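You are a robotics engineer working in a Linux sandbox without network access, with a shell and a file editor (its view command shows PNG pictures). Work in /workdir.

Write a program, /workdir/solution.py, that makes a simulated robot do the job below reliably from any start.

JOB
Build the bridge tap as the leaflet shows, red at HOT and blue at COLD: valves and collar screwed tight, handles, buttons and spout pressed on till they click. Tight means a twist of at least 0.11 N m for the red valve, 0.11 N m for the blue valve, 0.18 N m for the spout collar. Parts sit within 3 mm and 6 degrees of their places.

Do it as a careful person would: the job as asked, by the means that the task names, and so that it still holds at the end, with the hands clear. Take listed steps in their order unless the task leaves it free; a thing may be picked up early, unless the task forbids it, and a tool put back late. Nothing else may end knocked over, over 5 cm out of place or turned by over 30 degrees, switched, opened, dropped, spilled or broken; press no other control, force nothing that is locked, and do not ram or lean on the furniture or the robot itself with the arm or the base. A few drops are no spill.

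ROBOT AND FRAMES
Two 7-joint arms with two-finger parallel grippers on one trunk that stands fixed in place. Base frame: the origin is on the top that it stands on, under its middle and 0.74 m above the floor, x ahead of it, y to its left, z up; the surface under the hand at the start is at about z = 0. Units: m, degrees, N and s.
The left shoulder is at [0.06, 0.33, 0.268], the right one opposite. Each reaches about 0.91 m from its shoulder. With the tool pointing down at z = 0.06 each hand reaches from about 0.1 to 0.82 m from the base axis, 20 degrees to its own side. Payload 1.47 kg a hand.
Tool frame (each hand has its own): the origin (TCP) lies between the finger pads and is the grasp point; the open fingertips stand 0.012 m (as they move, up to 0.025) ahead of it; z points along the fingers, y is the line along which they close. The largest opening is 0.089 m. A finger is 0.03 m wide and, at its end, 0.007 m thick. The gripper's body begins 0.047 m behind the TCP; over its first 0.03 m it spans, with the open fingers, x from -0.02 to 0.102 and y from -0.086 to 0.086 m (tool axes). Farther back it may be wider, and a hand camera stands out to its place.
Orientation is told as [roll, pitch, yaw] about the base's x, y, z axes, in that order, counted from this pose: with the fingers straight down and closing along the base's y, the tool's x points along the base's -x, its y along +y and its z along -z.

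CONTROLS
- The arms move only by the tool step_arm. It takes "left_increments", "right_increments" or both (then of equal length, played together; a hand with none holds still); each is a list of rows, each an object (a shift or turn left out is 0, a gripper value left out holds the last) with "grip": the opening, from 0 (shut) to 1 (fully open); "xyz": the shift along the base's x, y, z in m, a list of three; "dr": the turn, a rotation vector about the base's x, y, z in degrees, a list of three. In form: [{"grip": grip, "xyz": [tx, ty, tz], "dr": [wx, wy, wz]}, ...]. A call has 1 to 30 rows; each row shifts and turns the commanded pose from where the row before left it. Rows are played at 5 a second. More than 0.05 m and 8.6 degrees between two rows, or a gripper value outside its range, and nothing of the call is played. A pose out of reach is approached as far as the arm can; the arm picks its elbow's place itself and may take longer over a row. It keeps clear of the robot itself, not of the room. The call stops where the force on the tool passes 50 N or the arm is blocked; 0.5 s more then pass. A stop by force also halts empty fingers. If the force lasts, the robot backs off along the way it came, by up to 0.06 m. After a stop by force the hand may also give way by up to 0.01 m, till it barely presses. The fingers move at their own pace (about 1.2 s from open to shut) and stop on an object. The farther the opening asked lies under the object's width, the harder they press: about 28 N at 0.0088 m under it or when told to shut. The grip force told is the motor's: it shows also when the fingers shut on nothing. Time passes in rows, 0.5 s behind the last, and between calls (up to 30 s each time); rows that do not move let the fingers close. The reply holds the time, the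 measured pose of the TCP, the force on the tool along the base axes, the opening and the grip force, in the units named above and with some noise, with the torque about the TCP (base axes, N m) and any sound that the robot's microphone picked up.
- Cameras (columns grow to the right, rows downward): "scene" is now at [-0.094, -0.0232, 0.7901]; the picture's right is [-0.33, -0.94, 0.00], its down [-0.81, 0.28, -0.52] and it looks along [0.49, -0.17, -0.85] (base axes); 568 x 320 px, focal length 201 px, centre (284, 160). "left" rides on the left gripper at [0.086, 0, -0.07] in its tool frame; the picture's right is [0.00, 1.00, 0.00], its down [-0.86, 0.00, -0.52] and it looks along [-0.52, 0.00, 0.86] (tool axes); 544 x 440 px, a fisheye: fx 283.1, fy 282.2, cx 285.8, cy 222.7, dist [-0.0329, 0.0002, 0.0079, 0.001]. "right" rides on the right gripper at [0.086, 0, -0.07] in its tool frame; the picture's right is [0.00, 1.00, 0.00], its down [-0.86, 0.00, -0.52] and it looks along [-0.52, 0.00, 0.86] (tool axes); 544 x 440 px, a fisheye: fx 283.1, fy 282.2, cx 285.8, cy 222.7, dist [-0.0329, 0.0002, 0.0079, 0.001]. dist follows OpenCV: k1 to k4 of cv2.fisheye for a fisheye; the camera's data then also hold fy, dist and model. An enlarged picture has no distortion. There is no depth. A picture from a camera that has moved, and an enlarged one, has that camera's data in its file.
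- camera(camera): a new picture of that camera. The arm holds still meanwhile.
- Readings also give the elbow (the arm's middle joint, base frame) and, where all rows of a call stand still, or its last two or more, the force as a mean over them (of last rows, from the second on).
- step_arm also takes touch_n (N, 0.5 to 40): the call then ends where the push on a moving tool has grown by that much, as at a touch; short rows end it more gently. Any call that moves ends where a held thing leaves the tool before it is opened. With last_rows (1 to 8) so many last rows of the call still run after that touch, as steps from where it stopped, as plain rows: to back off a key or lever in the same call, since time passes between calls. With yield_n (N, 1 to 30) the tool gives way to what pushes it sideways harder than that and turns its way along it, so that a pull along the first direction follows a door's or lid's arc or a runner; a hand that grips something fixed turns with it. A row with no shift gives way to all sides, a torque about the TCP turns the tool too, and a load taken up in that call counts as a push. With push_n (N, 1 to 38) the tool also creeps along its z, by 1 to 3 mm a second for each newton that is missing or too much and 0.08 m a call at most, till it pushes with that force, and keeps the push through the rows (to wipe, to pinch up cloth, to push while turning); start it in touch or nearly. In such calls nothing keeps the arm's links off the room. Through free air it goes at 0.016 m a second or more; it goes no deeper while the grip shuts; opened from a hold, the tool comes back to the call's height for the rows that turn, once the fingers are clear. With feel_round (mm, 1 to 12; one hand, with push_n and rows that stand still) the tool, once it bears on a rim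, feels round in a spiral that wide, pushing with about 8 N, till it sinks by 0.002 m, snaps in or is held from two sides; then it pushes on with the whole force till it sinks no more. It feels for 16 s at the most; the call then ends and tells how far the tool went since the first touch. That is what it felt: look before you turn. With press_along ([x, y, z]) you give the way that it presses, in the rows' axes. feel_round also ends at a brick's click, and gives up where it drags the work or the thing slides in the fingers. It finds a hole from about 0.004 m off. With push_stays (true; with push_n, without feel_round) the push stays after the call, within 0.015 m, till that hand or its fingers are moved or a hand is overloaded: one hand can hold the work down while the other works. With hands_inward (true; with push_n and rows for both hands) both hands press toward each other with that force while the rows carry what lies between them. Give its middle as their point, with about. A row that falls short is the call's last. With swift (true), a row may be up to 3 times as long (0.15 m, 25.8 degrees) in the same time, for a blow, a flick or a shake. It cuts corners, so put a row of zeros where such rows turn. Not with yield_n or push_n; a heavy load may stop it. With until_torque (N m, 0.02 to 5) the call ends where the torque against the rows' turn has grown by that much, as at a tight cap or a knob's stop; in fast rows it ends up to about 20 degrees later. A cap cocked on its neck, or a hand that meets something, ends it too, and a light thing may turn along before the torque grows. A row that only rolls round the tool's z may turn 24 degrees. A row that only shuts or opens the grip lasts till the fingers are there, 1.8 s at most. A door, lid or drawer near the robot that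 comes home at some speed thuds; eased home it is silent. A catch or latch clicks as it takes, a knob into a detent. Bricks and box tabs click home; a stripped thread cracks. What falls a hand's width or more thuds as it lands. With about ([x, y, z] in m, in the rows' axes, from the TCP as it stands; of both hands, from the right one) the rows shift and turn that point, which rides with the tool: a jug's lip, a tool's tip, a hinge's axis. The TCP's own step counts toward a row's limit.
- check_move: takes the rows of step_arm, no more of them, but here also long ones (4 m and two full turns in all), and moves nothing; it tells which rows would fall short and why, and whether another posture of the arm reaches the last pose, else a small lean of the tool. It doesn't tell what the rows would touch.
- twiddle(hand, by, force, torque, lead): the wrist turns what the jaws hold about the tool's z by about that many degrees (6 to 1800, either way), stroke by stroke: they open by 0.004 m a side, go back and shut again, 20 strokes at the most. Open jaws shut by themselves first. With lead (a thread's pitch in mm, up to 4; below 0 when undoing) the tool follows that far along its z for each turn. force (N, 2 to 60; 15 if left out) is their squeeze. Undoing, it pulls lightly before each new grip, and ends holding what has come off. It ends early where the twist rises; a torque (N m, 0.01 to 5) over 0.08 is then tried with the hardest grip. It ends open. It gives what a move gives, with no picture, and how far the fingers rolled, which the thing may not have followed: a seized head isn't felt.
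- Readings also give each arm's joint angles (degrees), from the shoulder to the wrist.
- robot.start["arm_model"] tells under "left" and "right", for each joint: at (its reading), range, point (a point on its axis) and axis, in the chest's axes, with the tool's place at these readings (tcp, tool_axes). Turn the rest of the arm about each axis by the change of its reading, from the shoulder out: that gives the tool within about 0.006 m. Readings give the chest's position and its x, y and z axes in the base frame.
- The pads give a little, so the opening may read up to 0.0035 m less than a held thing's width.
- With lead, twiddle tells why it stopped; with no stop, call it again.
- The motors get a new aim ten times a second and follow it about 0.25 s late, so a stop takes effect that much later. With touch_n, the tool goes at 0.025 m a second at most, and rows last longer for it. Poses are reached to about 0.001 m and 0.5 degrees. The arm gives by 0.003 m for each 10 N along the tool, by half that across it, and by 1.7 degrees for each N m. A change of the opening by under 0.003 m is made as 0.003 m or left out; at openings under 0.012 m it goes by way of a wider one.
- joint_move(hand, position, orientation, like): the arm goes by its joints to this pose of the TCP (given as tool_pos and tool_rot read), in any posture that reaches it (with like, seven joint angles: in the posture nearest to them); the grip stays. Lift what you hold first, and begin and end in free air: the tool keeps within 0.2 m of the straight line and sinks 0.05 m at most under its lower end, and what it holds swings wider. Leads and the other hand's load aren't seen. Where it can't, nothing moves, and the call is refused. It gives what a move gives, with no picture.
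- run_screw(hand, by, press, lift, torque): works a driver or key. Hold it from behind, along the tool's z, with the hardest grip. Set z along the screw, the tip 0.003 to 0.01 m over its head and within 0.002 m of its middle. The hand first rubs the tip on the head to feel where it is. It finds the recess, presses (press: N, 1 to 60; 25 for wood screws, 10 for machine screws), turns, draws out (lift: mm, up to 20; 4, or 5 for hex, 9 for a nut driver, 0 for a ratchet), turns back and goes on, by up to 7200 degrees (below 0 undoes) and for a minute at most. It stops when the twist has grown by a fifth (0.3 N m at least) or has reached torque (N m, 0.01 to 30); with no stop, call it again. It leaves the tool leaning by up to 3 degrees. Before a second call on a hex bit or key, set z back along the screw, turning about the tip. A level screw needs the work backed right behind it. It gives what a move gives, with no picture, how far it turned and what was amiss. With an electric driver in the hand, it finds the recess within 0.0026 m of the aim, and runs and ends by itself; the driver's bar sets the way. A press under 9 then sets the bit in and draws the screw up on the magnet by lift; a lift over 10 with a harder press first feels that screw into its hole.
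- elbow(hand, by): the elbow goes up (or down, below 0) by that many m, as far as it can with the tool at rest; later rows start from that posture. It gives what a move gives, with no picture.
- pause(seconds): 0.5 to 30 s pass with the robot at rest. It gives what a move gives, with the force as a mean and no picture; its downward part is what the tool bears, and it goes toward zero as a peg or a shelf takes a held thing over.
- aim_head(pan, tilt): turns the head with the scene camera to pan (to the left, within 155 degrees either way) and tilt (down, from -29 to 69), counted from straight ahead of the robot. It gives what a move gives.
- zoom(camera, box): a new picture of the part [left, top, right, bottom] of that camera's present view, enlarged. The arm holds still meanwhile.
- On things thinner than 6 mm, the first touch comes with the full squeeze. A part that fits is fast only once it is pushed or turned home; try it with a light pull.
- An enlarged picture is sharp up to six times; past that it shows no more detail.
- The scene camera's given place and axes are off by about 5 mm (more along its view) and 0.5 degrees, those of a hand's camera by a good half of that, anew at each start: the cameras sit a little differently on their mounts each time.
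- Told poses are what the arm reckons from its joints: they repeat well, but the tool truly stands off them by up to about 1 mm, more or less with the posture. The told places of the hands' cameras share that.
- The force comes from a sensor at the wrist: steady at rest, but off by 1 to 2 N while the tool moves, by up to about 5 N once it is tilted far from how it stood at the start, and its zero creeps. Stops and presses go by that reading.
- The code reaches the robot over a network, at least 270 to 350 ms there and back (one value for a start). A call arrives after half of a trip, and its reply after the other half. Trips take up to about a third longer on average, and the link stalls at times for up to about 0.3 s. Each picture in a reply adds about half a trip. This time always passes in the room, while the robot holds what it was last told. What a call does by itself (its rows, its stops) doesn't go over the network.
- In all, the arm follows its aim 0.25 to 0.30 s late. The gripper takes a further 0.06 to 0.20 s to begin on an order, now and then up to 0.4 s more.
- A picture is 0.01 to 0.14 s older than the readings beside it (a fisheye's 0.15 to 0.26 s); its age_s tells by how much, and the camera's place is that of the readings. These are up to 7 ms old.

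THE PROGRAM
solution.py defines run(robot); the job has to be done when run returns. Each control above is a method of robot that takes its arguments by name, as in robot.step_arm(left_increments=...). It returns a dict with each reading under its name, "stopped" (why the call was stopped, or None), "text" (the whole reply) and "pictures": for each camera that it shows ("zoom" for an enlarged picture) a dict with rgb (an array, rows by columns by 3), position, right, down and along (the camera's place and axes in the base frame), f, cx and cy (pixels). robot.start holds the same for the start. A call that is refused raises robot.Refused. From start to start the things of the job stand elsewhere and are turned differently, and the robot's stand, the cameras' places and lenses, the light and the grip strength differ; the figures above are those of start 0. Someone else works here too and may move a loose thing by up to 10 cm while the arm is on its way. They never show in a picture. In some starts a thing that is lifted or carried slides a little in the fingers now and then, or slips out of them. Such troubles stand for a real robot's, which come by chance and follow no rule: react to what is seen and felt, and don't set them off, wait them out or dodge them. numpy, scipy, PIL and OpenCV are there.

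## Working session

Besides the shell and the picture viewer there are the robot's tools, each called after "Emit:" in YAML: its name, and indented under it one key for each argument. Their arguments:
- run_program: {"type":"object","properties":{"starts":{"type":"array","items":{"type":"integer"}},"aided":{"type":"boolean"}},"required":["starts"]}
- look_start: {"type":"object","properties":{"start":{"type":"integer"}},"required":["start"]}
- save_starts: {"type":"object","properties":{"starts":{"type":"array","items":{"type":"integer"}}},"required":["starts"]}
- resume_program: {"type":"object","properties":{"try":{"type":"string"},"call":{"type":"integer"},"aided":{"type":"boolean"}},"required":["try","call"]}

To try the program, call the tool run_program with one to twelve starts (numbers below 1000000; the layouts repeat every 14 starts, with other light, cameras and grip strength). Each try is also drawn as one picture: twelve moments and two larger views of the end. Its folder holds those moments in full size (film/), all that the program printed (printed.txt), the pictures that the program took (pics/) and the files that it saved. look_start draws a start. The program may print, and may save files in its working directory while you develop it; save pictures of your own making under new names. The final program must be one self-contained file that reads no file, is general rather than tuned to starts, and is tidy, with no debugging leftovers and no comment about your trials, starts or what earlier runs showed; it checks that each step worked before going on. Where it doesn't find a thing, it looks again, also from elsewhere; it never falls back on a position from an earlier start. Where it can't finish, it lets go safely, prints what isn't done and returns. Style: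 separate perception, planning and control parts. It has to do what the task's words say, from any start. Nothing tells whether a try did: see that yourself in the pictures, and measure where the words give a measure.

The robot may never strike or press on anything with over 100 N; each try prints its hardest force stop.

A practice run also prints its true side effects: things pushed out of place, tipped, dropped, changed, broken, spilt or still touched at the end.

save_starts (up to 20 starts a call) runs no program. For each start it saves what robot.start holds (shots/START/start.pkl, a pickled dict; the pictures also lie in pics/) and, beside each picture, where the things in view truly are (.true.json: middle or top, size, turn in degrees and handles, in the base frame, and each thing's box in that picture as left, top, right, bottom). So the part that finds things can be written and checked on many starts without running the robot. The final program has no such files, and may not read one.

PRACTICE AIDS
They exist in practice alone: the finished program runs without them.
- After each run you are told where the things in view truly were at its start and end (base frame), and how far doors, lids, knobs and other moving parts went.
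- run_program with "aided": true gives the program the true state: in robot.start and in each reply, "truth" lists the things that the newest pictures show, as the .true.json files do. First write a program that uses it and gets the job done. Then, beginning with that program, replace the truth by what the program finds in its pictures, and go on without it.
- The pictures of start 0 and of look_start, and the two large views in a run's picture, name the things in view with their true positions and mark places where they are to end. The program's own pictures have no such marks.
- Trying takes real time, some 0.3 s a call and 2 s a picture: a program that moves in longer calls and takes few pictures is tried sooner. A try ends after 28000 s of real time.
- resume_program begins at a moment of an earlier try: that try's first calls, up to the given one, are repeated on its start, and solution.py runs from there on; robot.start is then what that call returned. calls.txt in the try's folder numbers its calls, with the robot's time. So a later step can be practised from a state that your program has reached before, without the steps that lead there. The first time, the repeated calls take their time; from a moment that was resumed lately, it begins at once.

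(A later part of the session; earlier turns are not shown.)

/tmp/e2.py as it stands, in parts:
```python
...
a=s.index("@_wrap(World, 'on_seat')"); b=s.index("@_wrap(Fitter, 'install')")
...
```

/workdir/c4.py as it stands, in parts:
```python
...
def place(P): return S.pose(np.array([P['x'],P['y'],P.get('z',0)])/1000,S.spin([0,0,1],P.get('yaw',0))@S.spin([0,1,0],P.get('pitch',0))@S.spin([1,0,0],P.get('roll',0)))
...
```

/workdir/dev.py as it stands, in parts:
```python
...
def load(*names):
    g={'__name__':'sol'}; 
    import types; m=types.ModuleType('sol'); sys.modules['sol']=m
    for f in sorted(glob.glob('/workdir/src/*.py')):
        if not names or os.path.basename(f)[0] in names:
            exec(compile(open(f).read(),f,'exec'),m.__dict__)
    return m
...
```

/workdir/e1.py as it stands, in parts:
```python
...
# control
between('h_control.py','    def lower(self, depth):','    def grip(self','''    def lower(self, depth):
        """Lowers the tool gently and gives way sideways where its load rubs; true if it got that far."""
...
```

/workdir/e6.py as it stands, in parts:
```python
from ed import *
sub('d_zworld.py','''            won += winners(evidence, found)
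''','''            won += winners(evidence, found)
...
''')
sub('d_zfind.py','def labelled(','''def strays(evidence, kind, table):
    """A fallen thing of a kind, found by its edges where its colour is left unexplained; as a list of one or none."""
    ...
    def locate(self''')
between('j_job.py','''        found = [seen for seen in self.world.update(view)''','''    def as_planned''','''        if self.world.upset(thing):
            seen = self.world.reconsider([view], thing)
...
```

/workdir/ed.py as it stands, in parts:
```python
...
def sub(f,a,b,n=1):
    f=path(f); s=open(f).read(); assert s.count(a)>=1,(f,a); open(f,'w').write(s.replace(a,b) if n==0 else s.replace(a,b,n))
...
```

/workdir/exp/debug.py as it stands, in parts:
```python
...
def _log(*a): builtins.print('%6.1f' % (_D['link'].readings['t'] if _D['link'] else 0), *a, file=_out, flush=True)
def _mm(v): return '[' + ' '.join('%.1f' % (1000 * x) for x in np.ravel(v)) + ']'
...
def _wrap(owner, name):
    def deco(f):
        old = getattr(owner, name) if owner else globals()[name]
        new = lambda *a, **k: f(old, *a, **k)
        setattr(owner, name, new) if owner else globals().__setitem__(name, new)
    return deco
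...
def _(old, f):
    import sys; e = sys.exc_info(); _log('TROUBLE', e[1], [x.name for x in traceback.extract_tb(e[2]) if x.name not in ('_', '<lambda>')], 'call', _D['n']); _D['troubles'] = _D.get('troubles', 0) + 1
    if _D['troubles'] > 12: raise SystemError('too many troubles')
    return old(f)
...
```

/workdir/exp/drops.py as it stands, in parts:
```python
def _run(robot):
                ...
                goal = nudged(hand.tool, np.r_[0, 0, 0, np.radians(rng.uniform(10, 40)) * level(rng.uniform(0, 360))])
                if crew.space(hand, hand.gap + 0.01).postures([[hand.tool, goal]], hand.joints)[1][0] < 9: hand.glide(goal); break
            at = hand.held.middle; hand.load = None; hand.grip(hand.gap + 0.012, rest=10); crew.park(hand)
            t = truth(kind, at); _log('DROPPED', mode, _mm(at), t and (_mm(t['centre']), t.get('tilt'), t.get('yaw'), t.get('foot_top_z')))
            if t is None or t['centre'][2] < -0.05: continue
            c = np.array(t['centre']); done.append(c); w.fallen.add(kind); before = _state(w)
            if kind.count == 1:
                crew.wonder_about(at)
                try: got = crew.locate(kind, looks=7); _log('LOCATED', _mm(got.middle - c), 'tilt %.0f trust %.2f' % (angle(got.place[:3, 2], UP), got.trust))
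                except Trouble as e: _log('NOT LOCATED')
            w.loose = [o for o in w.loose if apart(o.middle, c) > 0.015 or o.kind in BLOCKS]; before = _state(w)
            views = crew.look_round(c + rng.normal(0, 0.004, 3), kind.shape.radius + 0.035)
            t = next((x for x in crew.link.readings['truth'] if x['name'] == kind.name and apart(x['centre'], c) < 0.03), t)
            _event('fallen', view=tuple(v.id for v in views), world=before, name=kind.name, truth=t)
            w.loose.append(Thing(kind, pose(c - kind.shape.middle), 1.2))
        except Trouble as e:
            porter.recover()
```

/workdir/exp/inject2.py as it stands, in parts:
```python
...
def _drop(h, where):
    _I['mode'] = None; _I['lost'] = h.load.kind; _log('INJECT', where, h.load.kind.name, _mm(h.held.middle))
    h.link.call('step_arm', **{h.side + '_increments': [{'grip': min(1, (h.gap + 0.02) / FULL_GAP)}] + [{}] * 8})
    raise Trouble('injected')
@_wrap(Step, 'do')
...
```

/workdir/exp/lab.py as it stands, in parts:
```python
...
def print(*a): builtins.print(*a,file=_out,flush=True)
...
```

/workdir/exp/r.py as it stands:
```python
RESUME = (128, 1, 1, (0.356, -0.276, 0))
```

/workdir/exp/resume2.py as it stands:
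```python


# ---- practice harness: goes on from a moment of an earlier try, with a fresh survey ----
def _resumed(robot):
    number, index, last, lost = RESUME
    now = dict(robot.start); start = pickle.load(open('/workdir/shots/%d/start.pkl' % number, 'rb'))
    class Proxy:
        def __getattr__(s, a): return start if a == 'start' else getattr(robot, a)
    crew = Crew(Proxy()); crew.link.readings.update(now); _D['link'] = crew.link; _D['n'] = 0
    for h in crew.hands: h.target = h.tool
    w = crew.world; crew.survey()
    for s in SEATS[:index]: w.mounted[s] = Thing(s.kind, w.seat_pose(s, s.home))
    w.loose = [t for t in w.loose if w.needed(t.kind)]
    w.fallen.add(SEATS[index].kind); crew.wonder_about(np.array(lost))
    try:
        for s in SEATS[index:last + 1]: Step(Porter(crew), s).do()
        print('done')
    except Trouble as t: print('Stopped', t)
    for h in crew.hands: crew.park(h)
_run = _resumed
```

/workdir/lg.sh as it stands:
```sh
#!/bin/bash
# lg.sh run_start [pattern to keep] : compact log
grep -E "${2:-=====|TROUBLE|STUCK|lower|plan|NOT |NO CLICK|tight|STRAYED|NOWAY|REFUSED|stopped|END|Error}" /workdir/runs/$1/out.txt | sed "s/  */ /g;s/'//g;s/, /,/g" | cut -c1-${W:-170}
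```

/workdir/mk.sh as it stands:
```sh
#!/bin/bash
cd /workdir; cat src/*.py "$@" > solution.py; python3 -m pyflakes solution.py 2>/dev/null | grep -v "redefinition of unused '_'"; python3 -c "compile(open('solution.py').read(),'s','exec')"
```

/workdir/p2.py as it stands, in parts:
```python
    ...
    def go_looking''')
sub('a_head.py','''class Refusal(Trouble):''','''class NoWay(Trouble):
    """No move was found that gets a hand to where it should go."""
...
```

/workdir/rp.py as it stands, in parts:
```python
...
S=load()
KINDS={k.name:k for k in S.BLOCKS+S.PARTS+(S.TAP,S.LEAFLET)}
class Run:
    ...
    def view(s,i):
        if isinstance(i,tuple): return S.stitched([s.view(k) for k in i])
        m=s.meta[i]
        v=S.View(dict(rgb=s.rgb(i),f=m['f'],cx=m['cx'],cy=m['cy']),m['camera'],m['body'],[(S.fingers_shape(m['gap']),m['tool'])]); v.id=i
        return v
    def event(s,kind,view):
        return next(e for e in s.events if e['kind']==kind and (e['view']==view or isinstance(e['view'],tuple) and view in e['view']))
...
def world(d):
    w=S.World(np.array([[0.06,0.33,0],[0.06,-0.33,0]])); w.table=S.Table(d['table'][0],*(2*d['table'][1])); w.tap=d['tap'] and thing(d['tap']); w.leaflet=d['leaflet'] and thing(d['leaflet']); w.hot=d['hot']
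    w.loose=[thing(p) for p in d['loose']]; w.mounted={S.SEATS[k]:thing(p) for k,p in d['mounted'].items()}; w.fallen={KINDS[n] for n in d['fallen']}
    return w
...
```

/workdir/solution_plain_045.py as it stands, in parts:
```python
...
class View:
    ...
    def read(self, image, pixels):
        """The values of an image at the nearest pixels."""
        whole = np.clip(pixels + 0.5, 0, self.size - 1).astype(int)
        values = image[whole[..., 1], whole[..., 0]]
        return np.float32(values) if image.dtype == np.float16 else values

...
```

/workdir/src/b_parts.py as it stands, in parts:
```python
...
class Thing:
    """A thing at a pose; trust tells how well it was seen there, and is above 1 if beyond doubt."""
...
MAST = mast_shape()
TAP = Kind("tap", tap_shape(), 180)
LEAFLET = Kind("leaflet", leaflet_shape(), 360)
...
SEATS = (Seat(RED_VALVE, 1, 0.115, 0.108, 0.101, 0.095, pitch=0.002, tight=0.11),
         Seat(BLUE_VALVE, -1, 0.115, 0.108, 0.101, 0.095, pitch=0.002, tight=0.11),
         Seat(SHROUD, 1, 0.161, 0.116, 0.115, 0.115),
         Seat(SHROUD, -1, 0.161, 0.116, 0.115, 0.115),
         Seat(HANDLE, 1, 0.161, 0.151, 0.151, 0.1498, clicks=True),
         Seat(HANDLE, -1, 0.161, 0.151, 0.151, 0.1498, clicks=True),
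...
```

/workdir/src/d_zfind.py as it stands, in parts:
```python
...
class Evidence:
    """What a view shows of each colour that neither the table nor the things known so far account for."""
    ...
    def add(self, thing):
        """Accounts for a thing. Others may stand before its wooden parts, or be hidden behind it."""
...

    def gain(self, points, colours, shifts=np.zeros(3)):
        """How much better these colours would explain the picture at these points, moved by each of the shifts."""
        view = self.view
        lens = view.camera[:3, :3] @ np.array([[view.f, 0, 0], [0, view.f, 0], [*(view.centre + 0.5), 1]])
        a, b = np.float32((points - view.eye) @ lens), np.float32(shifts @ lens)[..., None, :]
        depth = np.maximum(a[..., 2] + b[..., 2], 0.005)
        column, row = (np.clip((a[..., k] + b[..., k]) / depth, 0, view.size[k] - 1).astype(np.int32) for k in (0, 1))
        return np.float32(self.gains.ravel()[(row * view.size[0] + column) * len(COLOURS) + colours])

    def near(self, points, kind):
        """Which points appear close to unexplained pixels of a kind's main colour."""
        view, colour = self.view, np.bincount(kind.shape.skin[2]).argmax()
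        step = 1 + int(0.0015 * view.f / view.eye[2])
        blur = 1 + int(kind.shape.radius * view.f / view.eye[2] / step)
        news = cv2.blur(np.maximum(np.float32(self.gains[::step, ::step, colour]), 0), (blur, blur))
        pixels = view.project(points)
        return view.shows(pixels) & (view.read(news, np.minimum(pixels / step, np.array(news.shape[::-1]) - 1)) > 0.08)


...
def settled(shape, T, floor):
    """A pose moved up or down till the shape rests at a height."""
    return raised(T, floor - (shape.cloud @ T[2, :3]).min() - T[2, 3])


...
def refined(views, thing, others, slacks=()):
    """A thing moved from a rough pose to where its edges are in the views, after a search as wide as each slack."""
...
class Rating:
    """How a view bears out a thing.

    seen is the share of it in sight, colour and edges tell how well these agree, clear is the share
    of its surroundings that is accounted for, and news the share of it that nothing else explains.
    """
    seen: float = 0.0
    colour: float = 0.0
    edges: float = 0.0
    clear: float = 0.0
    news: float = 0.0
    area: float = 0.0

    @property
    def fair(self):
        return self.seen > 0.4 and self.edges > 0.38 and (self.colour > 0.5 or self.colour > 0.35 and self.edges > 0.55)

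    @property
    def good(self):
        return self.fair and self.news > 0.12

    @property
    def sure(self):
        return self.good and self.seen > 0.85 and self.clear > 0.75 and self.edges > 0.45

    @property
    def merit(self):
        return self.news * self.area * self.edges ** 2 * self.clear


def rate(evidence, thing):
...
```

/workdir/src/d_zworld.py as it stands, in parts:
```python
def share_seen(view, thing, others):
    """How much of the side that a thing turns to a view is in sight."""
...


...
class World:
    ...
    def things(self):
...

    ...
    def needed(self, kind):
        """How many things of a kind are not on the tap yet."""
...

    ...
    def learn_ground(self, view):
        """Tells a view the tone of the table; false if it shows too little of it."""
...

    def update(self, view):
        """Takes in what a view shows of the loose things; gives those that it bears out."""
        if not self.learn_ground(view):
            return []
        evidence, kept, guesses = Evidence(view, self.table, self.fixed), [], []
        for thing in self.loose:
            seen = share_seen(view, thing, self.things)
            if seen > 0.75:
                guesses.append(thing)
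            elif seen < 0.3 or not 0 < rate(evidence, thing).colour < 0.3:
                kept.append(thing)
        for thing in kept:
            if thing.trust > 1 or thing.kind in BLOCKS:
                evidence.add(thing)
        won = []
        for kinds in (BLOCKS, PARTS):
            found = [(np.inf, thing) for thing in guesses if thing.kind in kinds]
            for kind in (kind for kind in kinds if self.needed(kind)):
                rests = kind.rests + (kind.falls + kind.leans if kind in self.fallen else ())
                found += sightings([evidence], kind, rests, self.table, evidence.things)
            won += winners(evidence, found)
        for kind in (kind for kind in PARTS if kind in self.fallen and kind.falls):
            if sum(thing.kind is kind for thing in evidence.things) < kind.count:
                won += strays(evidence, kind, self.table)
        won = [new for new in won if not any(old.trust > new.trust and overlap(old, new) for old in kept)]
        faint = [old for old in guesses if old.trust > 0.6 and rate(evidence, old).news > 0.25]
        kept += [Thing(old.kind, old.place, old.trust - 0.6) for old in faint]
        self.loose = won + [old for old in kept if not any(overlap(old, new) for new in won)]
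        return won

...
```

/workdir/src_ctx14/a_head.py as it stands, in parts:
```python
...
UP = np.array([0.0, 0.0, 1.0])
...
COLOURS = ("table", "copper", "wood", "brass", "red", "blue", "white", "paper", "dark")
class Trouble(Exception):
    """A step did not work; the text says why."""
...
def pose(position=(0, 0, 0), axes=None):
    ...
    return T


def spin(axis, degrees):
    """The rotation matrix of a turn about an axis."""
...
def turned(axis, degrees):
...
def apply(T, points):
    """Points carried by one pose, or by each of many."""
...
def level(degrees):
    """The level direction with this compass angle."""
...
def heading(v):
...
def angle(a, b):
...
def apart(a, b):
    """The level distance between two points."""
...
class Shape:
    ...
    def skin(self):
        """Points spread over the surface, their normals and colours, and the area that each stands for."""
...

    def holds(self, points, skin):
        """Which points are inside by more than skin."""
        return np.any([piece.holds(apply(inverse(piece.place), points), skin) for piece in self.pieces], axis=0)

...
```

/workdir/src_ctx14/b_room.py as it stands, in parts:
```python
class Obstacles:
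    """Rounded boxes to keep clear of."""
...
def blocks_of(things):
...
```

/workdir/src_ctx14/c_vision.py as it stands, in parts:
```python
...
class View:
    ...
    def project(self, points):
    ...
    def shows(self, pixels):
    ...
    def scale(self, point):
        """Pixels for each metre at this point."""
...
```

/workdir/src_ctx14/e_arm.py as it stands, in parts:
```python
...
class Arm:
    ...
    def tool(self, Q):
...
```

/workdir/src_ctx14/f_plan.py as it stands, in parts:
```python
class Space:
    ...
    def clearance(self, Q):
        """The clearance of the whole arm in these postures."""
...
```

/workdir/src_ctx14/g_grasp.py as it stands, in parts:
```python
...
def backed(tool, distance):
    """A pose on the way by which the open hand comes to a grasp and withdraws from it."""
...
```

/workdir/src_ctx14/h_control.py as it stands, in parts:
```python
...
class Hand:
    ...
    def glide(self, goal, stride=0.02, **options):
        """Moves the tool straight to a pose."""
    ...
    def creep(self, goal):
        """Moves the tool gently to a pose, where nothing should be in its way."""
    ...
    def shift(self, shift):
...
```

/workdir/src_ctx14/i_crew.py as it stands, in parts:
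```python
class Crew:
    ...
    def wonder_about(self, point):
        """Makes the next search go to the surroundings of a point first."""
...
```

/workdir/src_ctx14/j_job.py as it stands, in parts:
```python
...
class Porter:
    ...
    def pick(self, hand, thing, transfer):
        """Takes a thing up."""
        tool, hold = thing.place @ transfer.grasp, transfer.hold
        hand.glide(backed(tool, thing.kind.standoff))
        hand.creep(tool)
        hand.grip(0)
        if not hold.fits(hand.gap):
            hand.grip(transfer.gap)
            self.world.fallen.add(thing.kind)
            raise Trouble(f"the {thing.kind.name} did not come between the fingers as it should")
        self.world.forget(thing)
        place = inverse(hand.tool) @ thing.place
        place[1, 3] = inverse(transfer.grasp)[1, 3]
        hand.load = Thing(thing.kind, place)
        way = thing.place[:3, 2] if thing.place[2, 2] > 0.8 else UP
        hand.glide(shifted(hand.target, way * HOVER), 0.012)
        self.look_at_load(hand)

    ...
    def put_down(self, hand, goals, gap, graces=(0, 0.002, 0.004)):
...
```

```bash
cd /workdir && export OMP_NUM_THREADS=1 OPENBLAS_NUM_THREADS=1; grep -n -E "^ *(71[4-9]|72[0-3]) " runs/048_start128/moves.txt | cut -c1-220; cat > t71.py <<'E'
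from rp import *
import time
r=Run('048_start128')
e=r.event('update',314); w=world(e['world']); won=w.update(r.view(314)); V=[t for t in won if t.kind is S.BLUE_VALVE][0]
print(V.middle, V.place[:3,2], w.leaflet.place[:3,3], S.heading(w.leaflet.place[:3,0]))
pickle.dump(V.place,open('/tmp/V.pkl','wb'))
n=0
for e in r.events:
    if e['kind']!='update': continue
    v=r.view(e['view']); w=world(e['world'])
    if not v.shows(v.project(V.middle)) or not w.learn_ground(v): continue
    ev=S.Evidence(v,w.table,w.fixed)
    t=S.refined([v],V,w.fixed); a=S.rate(ev,t)
    if a.seen<0.7: continue
    print(e['view'],int(v.scale(V.middle)),np.round(v.eye,2),'seen %.2f col %.2f edges %.2f clear %.2f news %.2f'%(a.seen,a.colour,a.edges,a.clear,a.news), 'tilt %.0f'%S.angle(t.place[:3,2],S.UP)); n+=1
    if n>22: break
E
python t71.py; python rp.py 048_start128 314 316
```

```text
401:714 1833.0 join r [   5.    1.    4.  124.    1.   62. -147.]  | [0.4816, -0.2611, 0.169] [-3.0, 6.6, -25.2] lag [-21.4 27.0 -45.0][-16.5 -18.5 20.5] F [-1.2, 0.3, 0.1] M [-0.03, -0.15, 0.01] 0.016 0.1 [  -0.    1.  
402:715 1834.8 join r [  18.  -12.    4.  147.  -16.   35. -149.]  | [0.4456, -0.199, 0.1504] [-6.1, -13.9, 4.8] lag [-35.4 61.9 -18.5][-6.7 -20.0 29.5] F [-1.5, -0.4, -0.4] M [0.05, -0.2, 0.03] 0.016 0.0 [  18.  -12.   
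403:716 1836.1 join r [  17.   -5.    4.  150.  -22.   25. -144.]  | [0.4461, -0.1988, 0.1008] [-6.1, -13.8, 4.7] lag [0.6 -0.3 -50.2][-0.0 0.1 -0.0] F [-1.3, -0.2, -0.3] M [0.02, -0.17, 0.03] 0.016 0.1 [  16.   -5.    5
404:717 1837.2 step r (1, {})  | [0.4458, -0.1993, 0.101] [-6.1, -13.8, 4.7] lag [0.3 -0.8 -0.0][-0.0 0.1 -0.0] F [-1.4, -0.5, -0.4] M [0.07, -0.19, 0.04] 0.016 0.0 [  16.   -5.    5.  150.  -22.   25. -144.]  
405:718 1838.6 step r (1, {'grip': 0.4482})  | [0.4458, -0.1993, 0.101] [-6.1, -13.8, 4.7] lag [0.3 -0.8 -0.0][-0.0 0.1 -0.0] F [-1.5, -0.4, -0.3] M [0.06, -0.2, 0.04] 0.0399 0.1 [  16.   -5.    5.  150.  -22.   25. -144
406:720 1841.1 step r (1, {'xyz': [0.0086, -0.0003, 0.0072], 'dr': [1.5791, -1.8277, -1.3698]})  | [0.4546, -0.1993, 0.1081] [-4.7, -16.0, 3.1] lag [0.5 -0.5 -0.1][-0.1 -0.2 0.1] F [-1.4, -0.1, -0.3] M [0.02, -0.19, 0.03
407:721 1845.2 step r (14, {'xyz': [0.0007, -0.0002, -0.0047], 'dr': [-0.0, -0.0, -0.0]}) {'touch_n': 7} | [0.4635, -0.2017, 0.0442] [-4.8, -15.8, 3.1] lag [0.2 -0.7 1.3][-0.2 -0.0 0.1] F [-1.9, -0.4, -0.2] M [0.05, -0.2
408:722 1847.1 step l (5, {})  | [0.3888, 0.56, 0.398] [0.0, 2.0, -144.9] lag [-0.3 -0.9 -0.2][0.0 -0.0 0.1] F [0.8, -0.6, -0.4] M [0.07, 0.11, -0.01] 0.0156 0.0 [-35. -15.  -0. 105.   0.  88.   0.]  
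409:723 1849.0 step r (5, {})  | [0.4638, -0.2016, 0.0446] [-4.7, -15.8, 3.1] lag [0.7 -0.7 0.4][-0.1 -0.0 0.1] F [-1.6, -0.3, -0.2] M [0.04, -0.22, 0.03] 0.0399 0.1 [  14.    8.    2.  148.  -40.   13. -129.]  
[ 0.47452196 -0.20171455  0.02887078] [0.69464477 0.07614487 0.71531155] [ 0.57138652 -0.14990589  0.00099092] -2.2299040900736684
(4, 5, 6, 7) 1040 [ 0.21 -0.1   0.49] seen 1.00 col 0.74 edges 0.54 clear 1.00 news 0.22 tilt 44
(11, 12, 13, 14) 1040 [ 0.34 -0.24  0.5 ] seen 1.00 col 0.74 edges 0.56 clear 1.00 news 0.23 tilt 43
23 1784 [ 0.4  -0.24  0.29] seen 0.79 col 0.77 edges 0.67 clear 0.97 news 0.24 tilt 42
(24, 25, 26, 27) 1042 [ 0.34 -0.54  0.5 ] seen 1.00 col 0.78 edges 0.62 clear 1.00 news 0.14 tilt 42
(29, 30, 31, 32) 1041 [0.33 0.02 0.5 ] seen 1.00 col 0.71 edges 0.59 clear 1.00 news 0.20 tilt 43
37 1725 [ 0.4  -0.21  0.29] seen 1.00 col 0.78 edges 0.62 clear 1.00 news 0.13 tilt 42
(42, 43, 44, 45) 1483 [ 0.33 -0.25  0.36] seen 1.00 col 0.76 edges 0.60 clear 1.00 news 0.14 tilt 44
(50, 51, 52, 53) 1487 [0.47 0.02 0.36] seen 1.00 col 0.76 edges 0.64 clear 1.00 news 0.17 tilt 41
67 1782 [ 0.34 -0.22  0.28] seen 1.00 col 0.75 edges 0.57 clear 1.00 news 0.15 tilt 44
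(68, 69, 70, 71) 1039 [ 0.19 -0.26  0.5 ] seen 1.00 col 0.76 edges 0.58 clear 1.00 news 0.16 tilt 44
(78, 79, 80, 81) 1480 [ 0.62 -0.54  0.36] seen 1.00 col 0.78 edges 0.64 clear 1.00 news 0.35 tilt 40
82 1728 [ 0.41 -0.25  0.29] seen 1.00 col 0.78 edges 0.66 clear 1.00 news 0.16 tilt 41
108 1774 [ 0.33 -0.22  0.29] seen 1.00 col 0.79 edges 0.62 clear 1.00 news 0.17 tilt 44
(109, 110, 111, 112) 1033 [0.06 0.03 0.5 ] seen 1.00 col 0.75 edges 0.61 clear 1.00 news 0.15 tilt 44
(115, 116, 117, 118) 1040 [ 0.34 -0.4   0.5 ] seen 1.00 col 0.80 edges 0.60 clear 1.00 news 0.23 tilt 42
129 1737 [ 0.42 -0.25  0.29] seen 1.00 col 0.76 edges 0.65 clear 1.00 news 0.16 tilt 42
(130, 131, 132, 133) 1487 [ 0.61 -0.54  0.36] seen 1.00 col 0.78 edges 0.64 clear 1.00 news 0.35 tilt 41
143 1784 [ 0.39 -0.23  0.29] seen 0.82 col 0.77 edges 0.68 clear 1.00 news 0.23 tilt 42
(150, 151, 152, 153) 1042 [ 0.19 -0.25  0.5 ] seen 1.00 col 0.77 edges 0.56 clear 1.00 news 0.20 tilt 44
(155, 156, 157, 158) 1485 [ 0.34 -0.26  0.36] seen 1.00 col 0.83 edges 0.62 clear 1.00 news 0.18 tilt 42
(175, 176, 177, 178) 1486 [ 0.48 -0.12  0.36] seen 0.85 col 0.79 edges 0.65 clear 0.96 news 0.03 tilt 44
193 1726 [ 0.4  -0.19  0.29] seen 1.00 col 0.78 edges 0.63 clear 1.00 news 0.13 tilt 41
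(198, 199, 200, 201) 1486 [ 0.34 -0.53  0.36] seen 0.84 col 0.71 edges 0.67 clear 1.00 news 0.23 tilt 43
```

View /workdir/m.png

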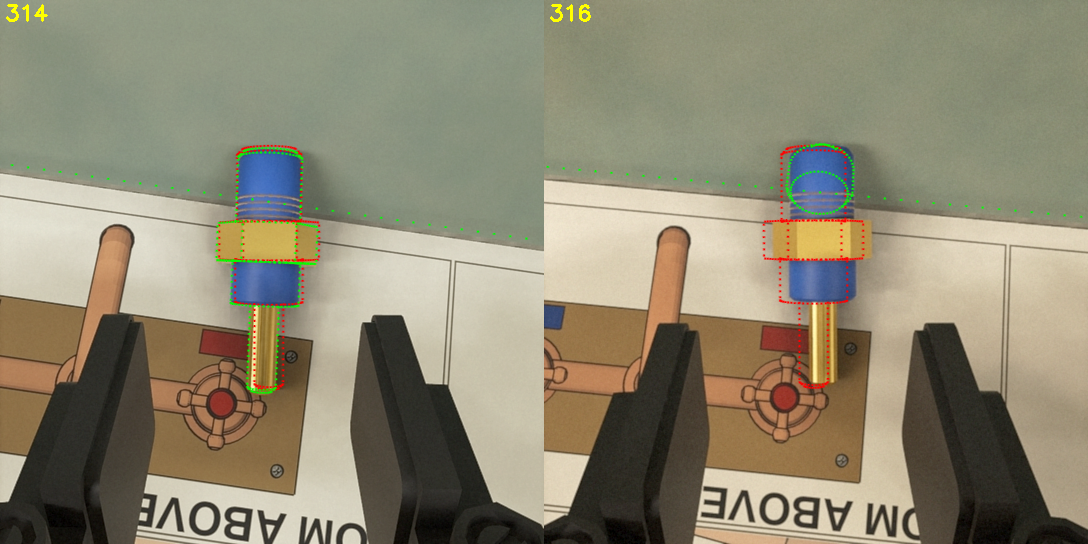

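```bash
cd /workdir && grep -E "^721 " runs/048_start128/moves.txt | cut -c200-420; sed -n '/    def play/,/    def lower/p' solution.py | head -120; sed -n '/^class Space/,/def within_reach/p' solution.py | head -60; python3 -c "
import json;d=json.load(open('shots/128/pics/000_scene.true.json'));d=d if isinstance(d,list) else d.get('things',d);print([t for t in d if 'leaf' in t['name']])"
```

```text
.2] M [0.05, -0.21, 0.03] 0.0399 0.0 [  14.    8.    2.  148.  -40.   13. -128.]  stopped in row 14 (right hand): the force on the tool changed by as much as was asked; the commanded pose now lies on the row's line, as fa
    def play(self, rows, **options):
        """Plays rows; true if one of the options ended them."""
        return self.checked(self.link.call("step_arm", **{f"{self.side}_increments": rows}, **options), bool(options))

    def move(self, step, count=1, rest=0, **options):
        """Moves the tool by a step, as nudged takes it, in so many rows and then rests for some more."""
        row = {"xyz": (step[:3] / count).tolist(), "dr": np.degrees(step[3:] / count).tolist()}
        way = nudged(self.target, np.outer(np.linspace(0, 1, 400), step))
        self.target = way[-1]
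        stopped = self.play([row] * count + [{}] * rest, **options)
        if stopped:
            self.target = way[np.linalg.norm((way - self.tool) * (0.1, 0.1, 0.1, 1), axis=(1, 2)).argmin()]
        return stopped

    def glide(self, goal, stride=0.02, **options):
        """Moves the tool straight to a pose."""
        lag = difference(self.target, self.tool)
        if np.linalg.norm(lag[:3]) > 0.005 or np.linalg.norm(lag[3:]) > np.radians(4):
            self.target = self.tool
        step = difference(goal, self.target)
        count = max(np.linalg.norm(step[:3]) / stride, np.degrees(np.linalg.norm(step[3:])) / 8)
        return self.move(step, int(np.clip(np.ceil(count), 1, 28)), **options)

    def creep(self, goal):
        """Moves the tool gently to a pose, where nothing should be in its way."""
        if self.glide(goal, 0.005, touch_n=7):
            raise Trouble(f"the {self.side} hand met something")
        if np.linalg.norm((self.tool - goal)[:3, 3]) > 0.003:
            raise Trouble(f"the {self.side} hand fell short")

    def shift(self, shift):
        self.move(np.r_[shift, 0, 0, 0], rest=2)

    def relieve(self):
        """Takes the strain off the tool, by telling it to be where it is."""
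        if np.linalg.norm((self.tool - self.target)[:3, 3]) > 0.0012:
            self.shift((self.tool - self.target)[:3, 3])

    def lower(self, depth, slack):
class Space:
    """The free space of one arm while the other stands still. Clearances are net of safety margins.

    Elbow and hand stay above floor, for as long as it is not known what stands on the table.
    """

    def __init__(self, arm, other, blocks, gap, load=None, floor=-1.0):
        self.arm, self.obstacles, self.other, self.floor = arm, Obstacles(blocks + MAST.blocks), other, floor
        self.gap, self.hand = gap, hand_cover(gap) if load is None else np.vstack([hand_cover(gap), load])
        self.hand_margin = np.where(self.hand[:, 2] > -0.035, 0.001, 0.004)
        self.link = np.r_[arm.link, np.full(len(self.hand), 7)]
        self.cover = np.vstack([arm.cover, np.c_[apply(arm.home, self.hand[:, :3]), self.hand[:, 3]]])
        self.margin = np.r_[np.full(len(arm.link), 0.01), self.hand_margin]
        self.bulky = (self.cover[:, 3] > 0.009) | (np.arange(len(self.link)) % 4 == 0)

    def hand_clearance(self, tools):
        """The clearance of the gripper alone at these tool poses."""
        fixed, rooms = np.vstack([self.other, self.arm.cover[self.arm.link == 0]]), []
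        for batch in np.array_split(tools, 1 + len(tools) // BATCH):
            spheres = carried(self.hand, batch)
            rooms.append(np.minimum((self.obstacles.clearance(spheres) - self.hand_margin).min(1),
                                    between(spheres[:, self.bulky[len(self.arm.link):]], fixed) - OWN_MARGIN))
        return np.concatenate(rooms)

    def within_reach(self, tools):
[{'name': 'leaflet', 'centre': [0.57, -0.151, 0.133], 'size': [0.42, 0.193, 0.265], 'yaw': -92.0, 'tilt': 0, 'foot_top_z': [0.0, 0.265], 'box': [155, 39, 288, 150]}]
```

```bash
cd /workdir && export OMP_NUM_THREADS=1 OPENBLAS_NUM_THREADS=1; python - <<'E'
from ed import *
sub('h_control.py','''    def creep(self, goal):
        """Moves the tool gently to a pose, where nothing should be in its way."""
        if self.glide(goal, 0.005, touch_n=7):
            raise Trouble(f"the {self.side} hand met something")
        if np.linalg.norm((self.tool - goal)[:3, 3]) > 0.003:
            raise Trouble(f"the {self.side} hand fell short")
''','''    def creep(self, goal, leeway=0.0):
        """Moves the tool gently to a pose; nothing should be in its way, unless within a leeway of that pose."""
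        met = self.glide(goal, 0.005, touch_n=7)
        miss = np.linalg.norm((self.tool - goal)[:3, 3])
        if miss > (leeway if met else 0.003):
            raise Trouble(f"the {self.side} hand " + ("met something" if met else "fell short"))
        if met:
            self.shift((backed(self.tool, 0.001) - self.target)[:3, 3])
''')
sub('j_job.py','''        hand.creep(tool)
''','''        hand.creep(tool, 0.003)
''')
sub('d_zfind.py','''    def gain(self, points''','''    def reveal(self, kind):
        """Takes the main colour of a kind to be unexplained again, as such a thing may be before those known so far."""
        likeness = self.view.likeness[..., kind.shape.main_colour]
        self.gains[..., kind.shape.main_colour] = (likeness - self.view.likeness[..., 0]) * self.open

    def gain(self, points''')
sub('d_zfind.py','view, colour = self.view, np.bincount(kind.shape.skin[2]).argmax()','view, colour = self.view, kind.shape.main_colour')
sub('a_head.py','''    def holds(self, points, skin):
        """Which points are inside''','''    @property
    def main_colour(self):
        return np.bincount(self.skin[2]).argmax()

    def holds(self, points, skin):
        """Which points are inside''')
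sub('d_zworld.py','''        evidence, kept, guesses = Evidence(view, self.table, self.fixed), [], []
''','''        evidence, kept, guesses = self.evidence_of(view), [], []
''')
sub('d_zworld.py','''    def update(self, view):''','''    def evidence_of(self, view):
        """What a view shows besides the fixed things. A part that has fallen may be propped against the leaflet."""
        evidence = Evidence(view, self.table, [self.leaflet])
        for kind in self.fallen:
            if kind.leans and self.needed(kind):
                evidence.reveal(kind)
        for thing in self.built:
            evidence.add(thing)
        return evidence

    def update(self, view):''')
E
grep -n "update(" src/*.py | cut -c1-140
cat > t72.py <<'E'
from rp import *
import time
print([ (k.name,S.COLOURS[k.shape.main_colour]) for k in S.PARTS])
r=Run('048_start128'); P=pickle.load(open('/tmp/V.pkl','rb')); V=S.Thing(S.BLUE_VALVE,P)
n=0
for e in r.events:
    if e['kind']!='update' or 'blue valve' not in e['world']['fallen']: continue
    v=r.view(e['view']); w=world(e['world'])
    if not v.shows(v.project(V.middle)) or S.share_seen(v,V,w.fixed)<0.5: continue
    t=time.process_time(); won=w.update(v)
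    near=[(x.kind.name,round(x.trust,2),int(1000*np.linalg.norm(x.middle-V.middle)),int(S.angle(x.place[:3,2],P[:3,2]))) for x in won if S.apart(x.middle,V.middle)<0.08 or x.kind is S.BLUE_VALVE]
    print(e['view'],int(v.scale(V.middle)),'%.1fs'%(time.process_time()-t),[(a,float(b),c,d) for a,b,c,d in near]); n+=1
    if n>27: break
E
python t72.py
```

```text
src/d_zworld.py:149:    def update(self, view):
src/h_control.py:25:        self.readings.update(reply)
src/i_crew.py:106:                return self.world.update(view)
src/i_crew.py:138:                world.update(views.pop(0))
src/i_crew.py:188:                    world.update(view)
src/j_job.py:51:            found = [seen for seen in self.world.update(view) if seen.kind is thing.kind]
src/j_job.py:231:                self.setbacks.update({(either, False): 2 for either in porter.hands})
[('swan neck spout', 'copper'), ('red valve', 'red'), ('blue valve', 'blue'), ('cross handle', 'copper'), ('spout collar', 'copper'), ('valve shroud', 'copper'), ('nylon bush', 'white'), ('red index button', 'red'), ('blue index button', 'blue')]
23 1784 2.1s [('blue valve', 0.48, 2, 2)]
(24, 25, 26, 27) 1042 3.3s [('blue valve', 1.58, 2, 5)]
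(29, 30, 31, 32) 1041 3.9s [('blue valve', 1.58, 3, 1)]
37 1725 1.5s [('blue valve', 1.57, 2, 2)]
(42, 43, 44, 45) 1483 4.0s [('blue valve', 1.6, 1, 2)]
(50, 51, 52, 53) 1487 4.2s [('blue valve', 1.54, 2, 5)]
(59, 60, 61, 62) 1491 3.2s [('blue valve', 0.3, 23, 56)]
(63, 64, 65, 66) 1490 3.7s [('blue valve', 0.35, 0, 1)]
67 1782 1.8s [('blue valve', 1.59, 1, 1)]
(68, 69, 70, 71) 1039 4.1s [('blue valve', 1.57, 2, 2)]
(78, 79, 80, 81) 1480 2.8s [('blue valve', 1.49, 0, 3)]
82 1728 1.6s [('blue valve', 1.6, 1, 0)]
108 1774 2.3s [('blue valve', 1.62, 1, 1)]
(109, 110, 111, 112) 1033 4.0s [('blue valve', 1.61, 2, 4)]
(115, 116, 117, 118) 1040 3.7s [('blue valve', 1.59, 1, 2)]
129 1737 1.7s [('blue valve', 1.55, 1, 3)]
(130, 131, 132, 133) 1487 2.6s [('blue valve', 0.41, 1, 7)]
143 1784 1.6s [('blue valve', 0.52, 1, 2)]
(150, 151, 152, 153) 1042 3.4s [('blue valve', 1.56, 2, 2)]
(155, 156, 157, 158) 1485 3.6s [('blue valve', 1.59, 1, 2)]
(175, 176, 177, 178) 1486 3.7s [('blue index button', 1.59, 21, 44)]
193 1726 1.5s [('blue valve', 1.57, 2, 2)]
(198, 199, 200, 201) 1486 2.9s [('blue valve', 0.54, 1, 3)]
(202, 203, 204, 205) 1485 2.4s [('blue valve', 1.52, 0, 2)]
231 1779 2.0s [('blue valve', 1.62, 1, 1)]
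(232, 233, 234, 235) 1036 4.3s [('blue valve', 1.61, 2, 3)]
(238, 239, 240, 241) 1040 3.6s [('blue valve', 1.56, 3, 1)]
272 1781 1.6s [('blue valve', 0.42, 1, 0)]
```

```bash
cd /workdir && export OMP_NUM_THREADS=1 OPENBLAS_NUM_THREADS=1; cat > t73.py <<'E'
import rp
from rp import *
import time,types
O=types.ModuleType('old'); sys.modules['old']=O
exec(compile(open('solution_plain_045.py').read(),'old','exec'),O.__dict__)
OK={k.name:k for k in O.BLOCKS+O.PARTS+(O.TAP,O.LEAFLET)}; NK=dict(KINDS); N=S
def upd(M,K,r,e):
    rp.S=M; rp.KINDS=K
    w=rp.world(e['world']); t=time.process_time(); won=w.update(r.view(e['view']))
    return [x for x in won if x.kind.name in('red valve','blue valve')],len(won),time.process_time()-t
n=same=0; T=np.zeros(2); t0=time.time()
for d in sorted(glob.glob('runs/0[34]*_start*/log.pkl'))[::-1]:
    name=d.split('/')[1]
    if name.startswith('048'): continue
    r=Run(name)
    if len(r.pics)<len(r.meta): continue
    k=0
    for e in r.events:
        if e['kind']!='update': continue
        f=[v for v,i in(('red valve',0),('blue valve',1)) if v in e['world']['fallen'] and i not in e['world']['mounted']]
        if not f: continue
        k+=1
        if k>4: break
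        a,na,ta=upd(O,OK,r,e); b,nb,tb=upd(N,NK,r,e); T+=ta,tb; n+=1
        if len(a)==len(b) and all(any(x.kind.name==y.kind.name and np.linalg.norm(x.middle-y.middle)<0.002 and N.angle(x.place[:3,2],y.place[:3,2])<5 and abs(x.trust-y.trust)<0.3 for y in b) for x in a) and na==nb: same+=1; continue
        p=lambda L:[(x.kind.name[0],'%.2f'%x.trust,(x.middle*1000).astype(int).tolist(),int(N.angle(x.place[:3,2],N.UP))) for x in L]
        print(name,e['view'],na,nb,p(a),'=>',p(b),flush=True)
    if time.time()-t0>520: break
print(n,same,T/n,name)
E
python t73.py 2>&1 | sed "s/'//g;s/, /,/g" | cut -c1-230
```

```text
177 177 [1.26053702 1.65046549] 030_start35
```

```bash
cd /workdir && ./mk.sh exp/debug.py exp/resume2.py exp/r.py && awk 'length>120' src/*.py | wc -l
```

```text
0
```

Emit:
resume_program:
  try: "runs/046_start128"
  call: 235

```text
start 128: the program ran to its end; ended at 803 s after 219 calls; force stops 0; side effects: none; picture: runs/049_start128/film.png
truly, at the start (base frame, m): valve shroud middle [0.189, -0.573, 0.016], turned 59.0 degrees; valve shroud middle [0.388, -0.446, 0.016], turned 158.0 degrees; nylon bush middle [0.188, -0.452, 0.013], turned 63.0 degrees; red valve middle [0.12, 0.01, 0.012], turned -49.0 degrees; cross handle middle [0.203, 0.194, 0.011], turned 30.0 degrees; red index button middle [0.396, -0.056, 0.008], turned 78.0 degrees; blue valve middle [0.18, 0.077, 0.012], turned 78.0 degrees; cross handle middle [0.382, 0.032, 0.011], turned 180.0 degrees; blue index button middle [0.28, -0.018, 0.008], turned -91.0 degrees; spout collar middle [0.307, -0.354, 0.013], turned -40.0 degrees; swan neck spout middle [0.32, -0.667, 0.092], turned 29.0 degrees; leaflet middle [0.57, -0.151, 0.133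], turned -92.0 degrees; valve block middle [0.202, 0.006, 0.01], turned -100.0 degrees; spout block middle [0.309, -0.648, 0.02], turned 29.0 degrees
truly, at the end (base frame, m): valve shroud middle [0.189, -0.573, 0.016], turned 59.0 degrees; valve shroud middle [0.388, -0.446, 0.016], turned 158.0 degrees; red valve middle [0.23, -0.16, 0.128], turned -125.0 degrees; cross handle middle [0.203, 0.194, 0.011], turned 30.0 degrees; red index button middle [0.396, -0.056, 0.008], turned 78.0 degrees; blue valve middle [0.23, -0.34, 0.128], turned 16.0 degrees; cross handle middle [0.382, 0.032, 0.011], turned 180.0 degrees; blue index button middle [0.28, -0.018, 0.008], turned -91.0 degrees; spout collar middle [0.307, -0.354, 0.013], turned -40.0 degrees; swan neck spout middle [0.32, -0.667, 0.092], turned 29.0 degrees
done
```

```bash
cd /workdir && W=150 ./lg.sh 049_start128 "plan|TROUBLE|again|NOT|stopped|held|picked|lower|tight" | head -12; cat > exp/inject3.py <<'E'


# ---- practice harness: props a valve against things, to exercise the recovery ----
ATTEMPTS = 30; SEATS_ALL = SEATS
_P = dict(n=0, rng=None)
def _props(w, kind, support, tilt):
    ob = Obstacles(blocks_of([support])); rest = Obstacles(blocks_of([t for t in w.things if t is not support]) + MAST.blocks); goals = []
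    pts = kind.shape.skin[0]
    for _ in range(14):
        way = _P['rng'].choice([180] if support.kind is LEAFLET else [0, 90, 180, 270]); out = support.place[:3, :3] @ level(way)
        side = np.cross(UP, out) * _P['rng'].uniform(-1, 1) * {LEAFLET: 0.17, TAP: 0.12 if way % 180 == 0 else 0.03}.get(support.kind, 0.012)
        R = spin(UP, heading(-out if tilt < 90 else out) + _P['rng'].uniform(-12, 12)) @ spin((0, 1, 0), tilt)
        for d in np.arange(0.26, 0, -0.001):
            T = settled(kind.shape, pose(support.place[:3, 3] + out * d + side, R), 0.0005)
            if ob.clearance(np.c_[apply(T, pts), np.zeros(len(pts))]).min() < 0.0015: break
        if rest.clearance(np.c_[apply(T, pts), np.zeros(len(pts))]).min() > 0.02 and min(apart(T[:3, 3], f) for f in list(w.feet) + [np.zeros(3)]) > 0.2:
            goals += [T @ turned(UP, r) for r in range(0, 360, 15)]
    return np.array(goals)
@_wrap(Step, 'insert')
def _(old, f, h, tr):
    _P['rng'] = rng = _P['rng'] or np.random.default_rng(int(abs(h.tool[0, 3]) * 1e6)); w = f.world; _D['troubles'] = 0
    if _P['n'] >= 7: raise SystemError('enough')
    for _ in range(12):
        name, tilt = [('tap', 40), ('tap', 55), ('tap', 120), ('tap', 135), ('leaflet', 36), ('leaflet', 52), ('leaflet', 130), ('valve block', 50), ('valve block', 65)][rng.integers(9)]
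        support = next((t for t in w.things if t.kind.name == name), None)
        goals = _props(w, f.kind, support, tilt) if support else []
        try:
            if len(goals): f.porter.put_down(h, goals, tr.gap, (0,)); break
        except NoWay: pass
    else: return old(f, h, tr)
    _P['n'] += 1; t = w.loose.pop(); _log('INJECT', name, tilt, _mm(t.middle)); w.fallen.add(f.kind); f.crew.wonder_about(t.middle); f.handled = False; f.setbacks.clear()
    raise Trouble('injected')
@_wrap(Crew, 'locate')
def _(old, c, kind, *a, **k):
    got = old(c, kind, *a, **k)
    if kind in c.world.fallen:
        t = next((t for t in c.link.readings.get('truth', []) if t['name'] == kind.name), None)
        _log(' LOCATED', _mm(got.middle), 'tilt %.0f trust %.2f' % (angle(got.place[:3, 2], UP), got.trust), 'truth', t and (_mm(np.array(t['centre']) - got.middle), t.get('tilt')))
    return got
import builtins as _b
print = lambda *a, **k: None
E
./mk.sh exp/debug.py exp/inject3.py
```

```text
 558.5 plan [473.7 -203.8 27.9] tilt 47 right direct cost 2.9 gap 39.8 lean 14/60 4.9s
 576.6 again [1.4 2.1 -0.1][0.1 -1.2 -0.0]
 587.2 held 33 [-2.1 -0.1 1.5][0.2 -2.2 -0.1] 0.72
 587.2 picked gap 0.0275 28.4
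 597.5 held 34 [0.2 -0.1 -0.1][0.0 0.2 0.0] 0.71
 599.7 held 35 [-0.0 0.0 -0.0][-0.6 -0.0 -0.4] 0.72
 606.7 lower r steps 2 foot [230.3 -340.5 107.3] off [-0.5 -0.5 -0.7] F [ 0.2 -0.6 0.5]
 787.7 tight after 1087 M [-0.08 -0.09 0.53] F [-3.5 2.4 0.8] 0.0245 right
```

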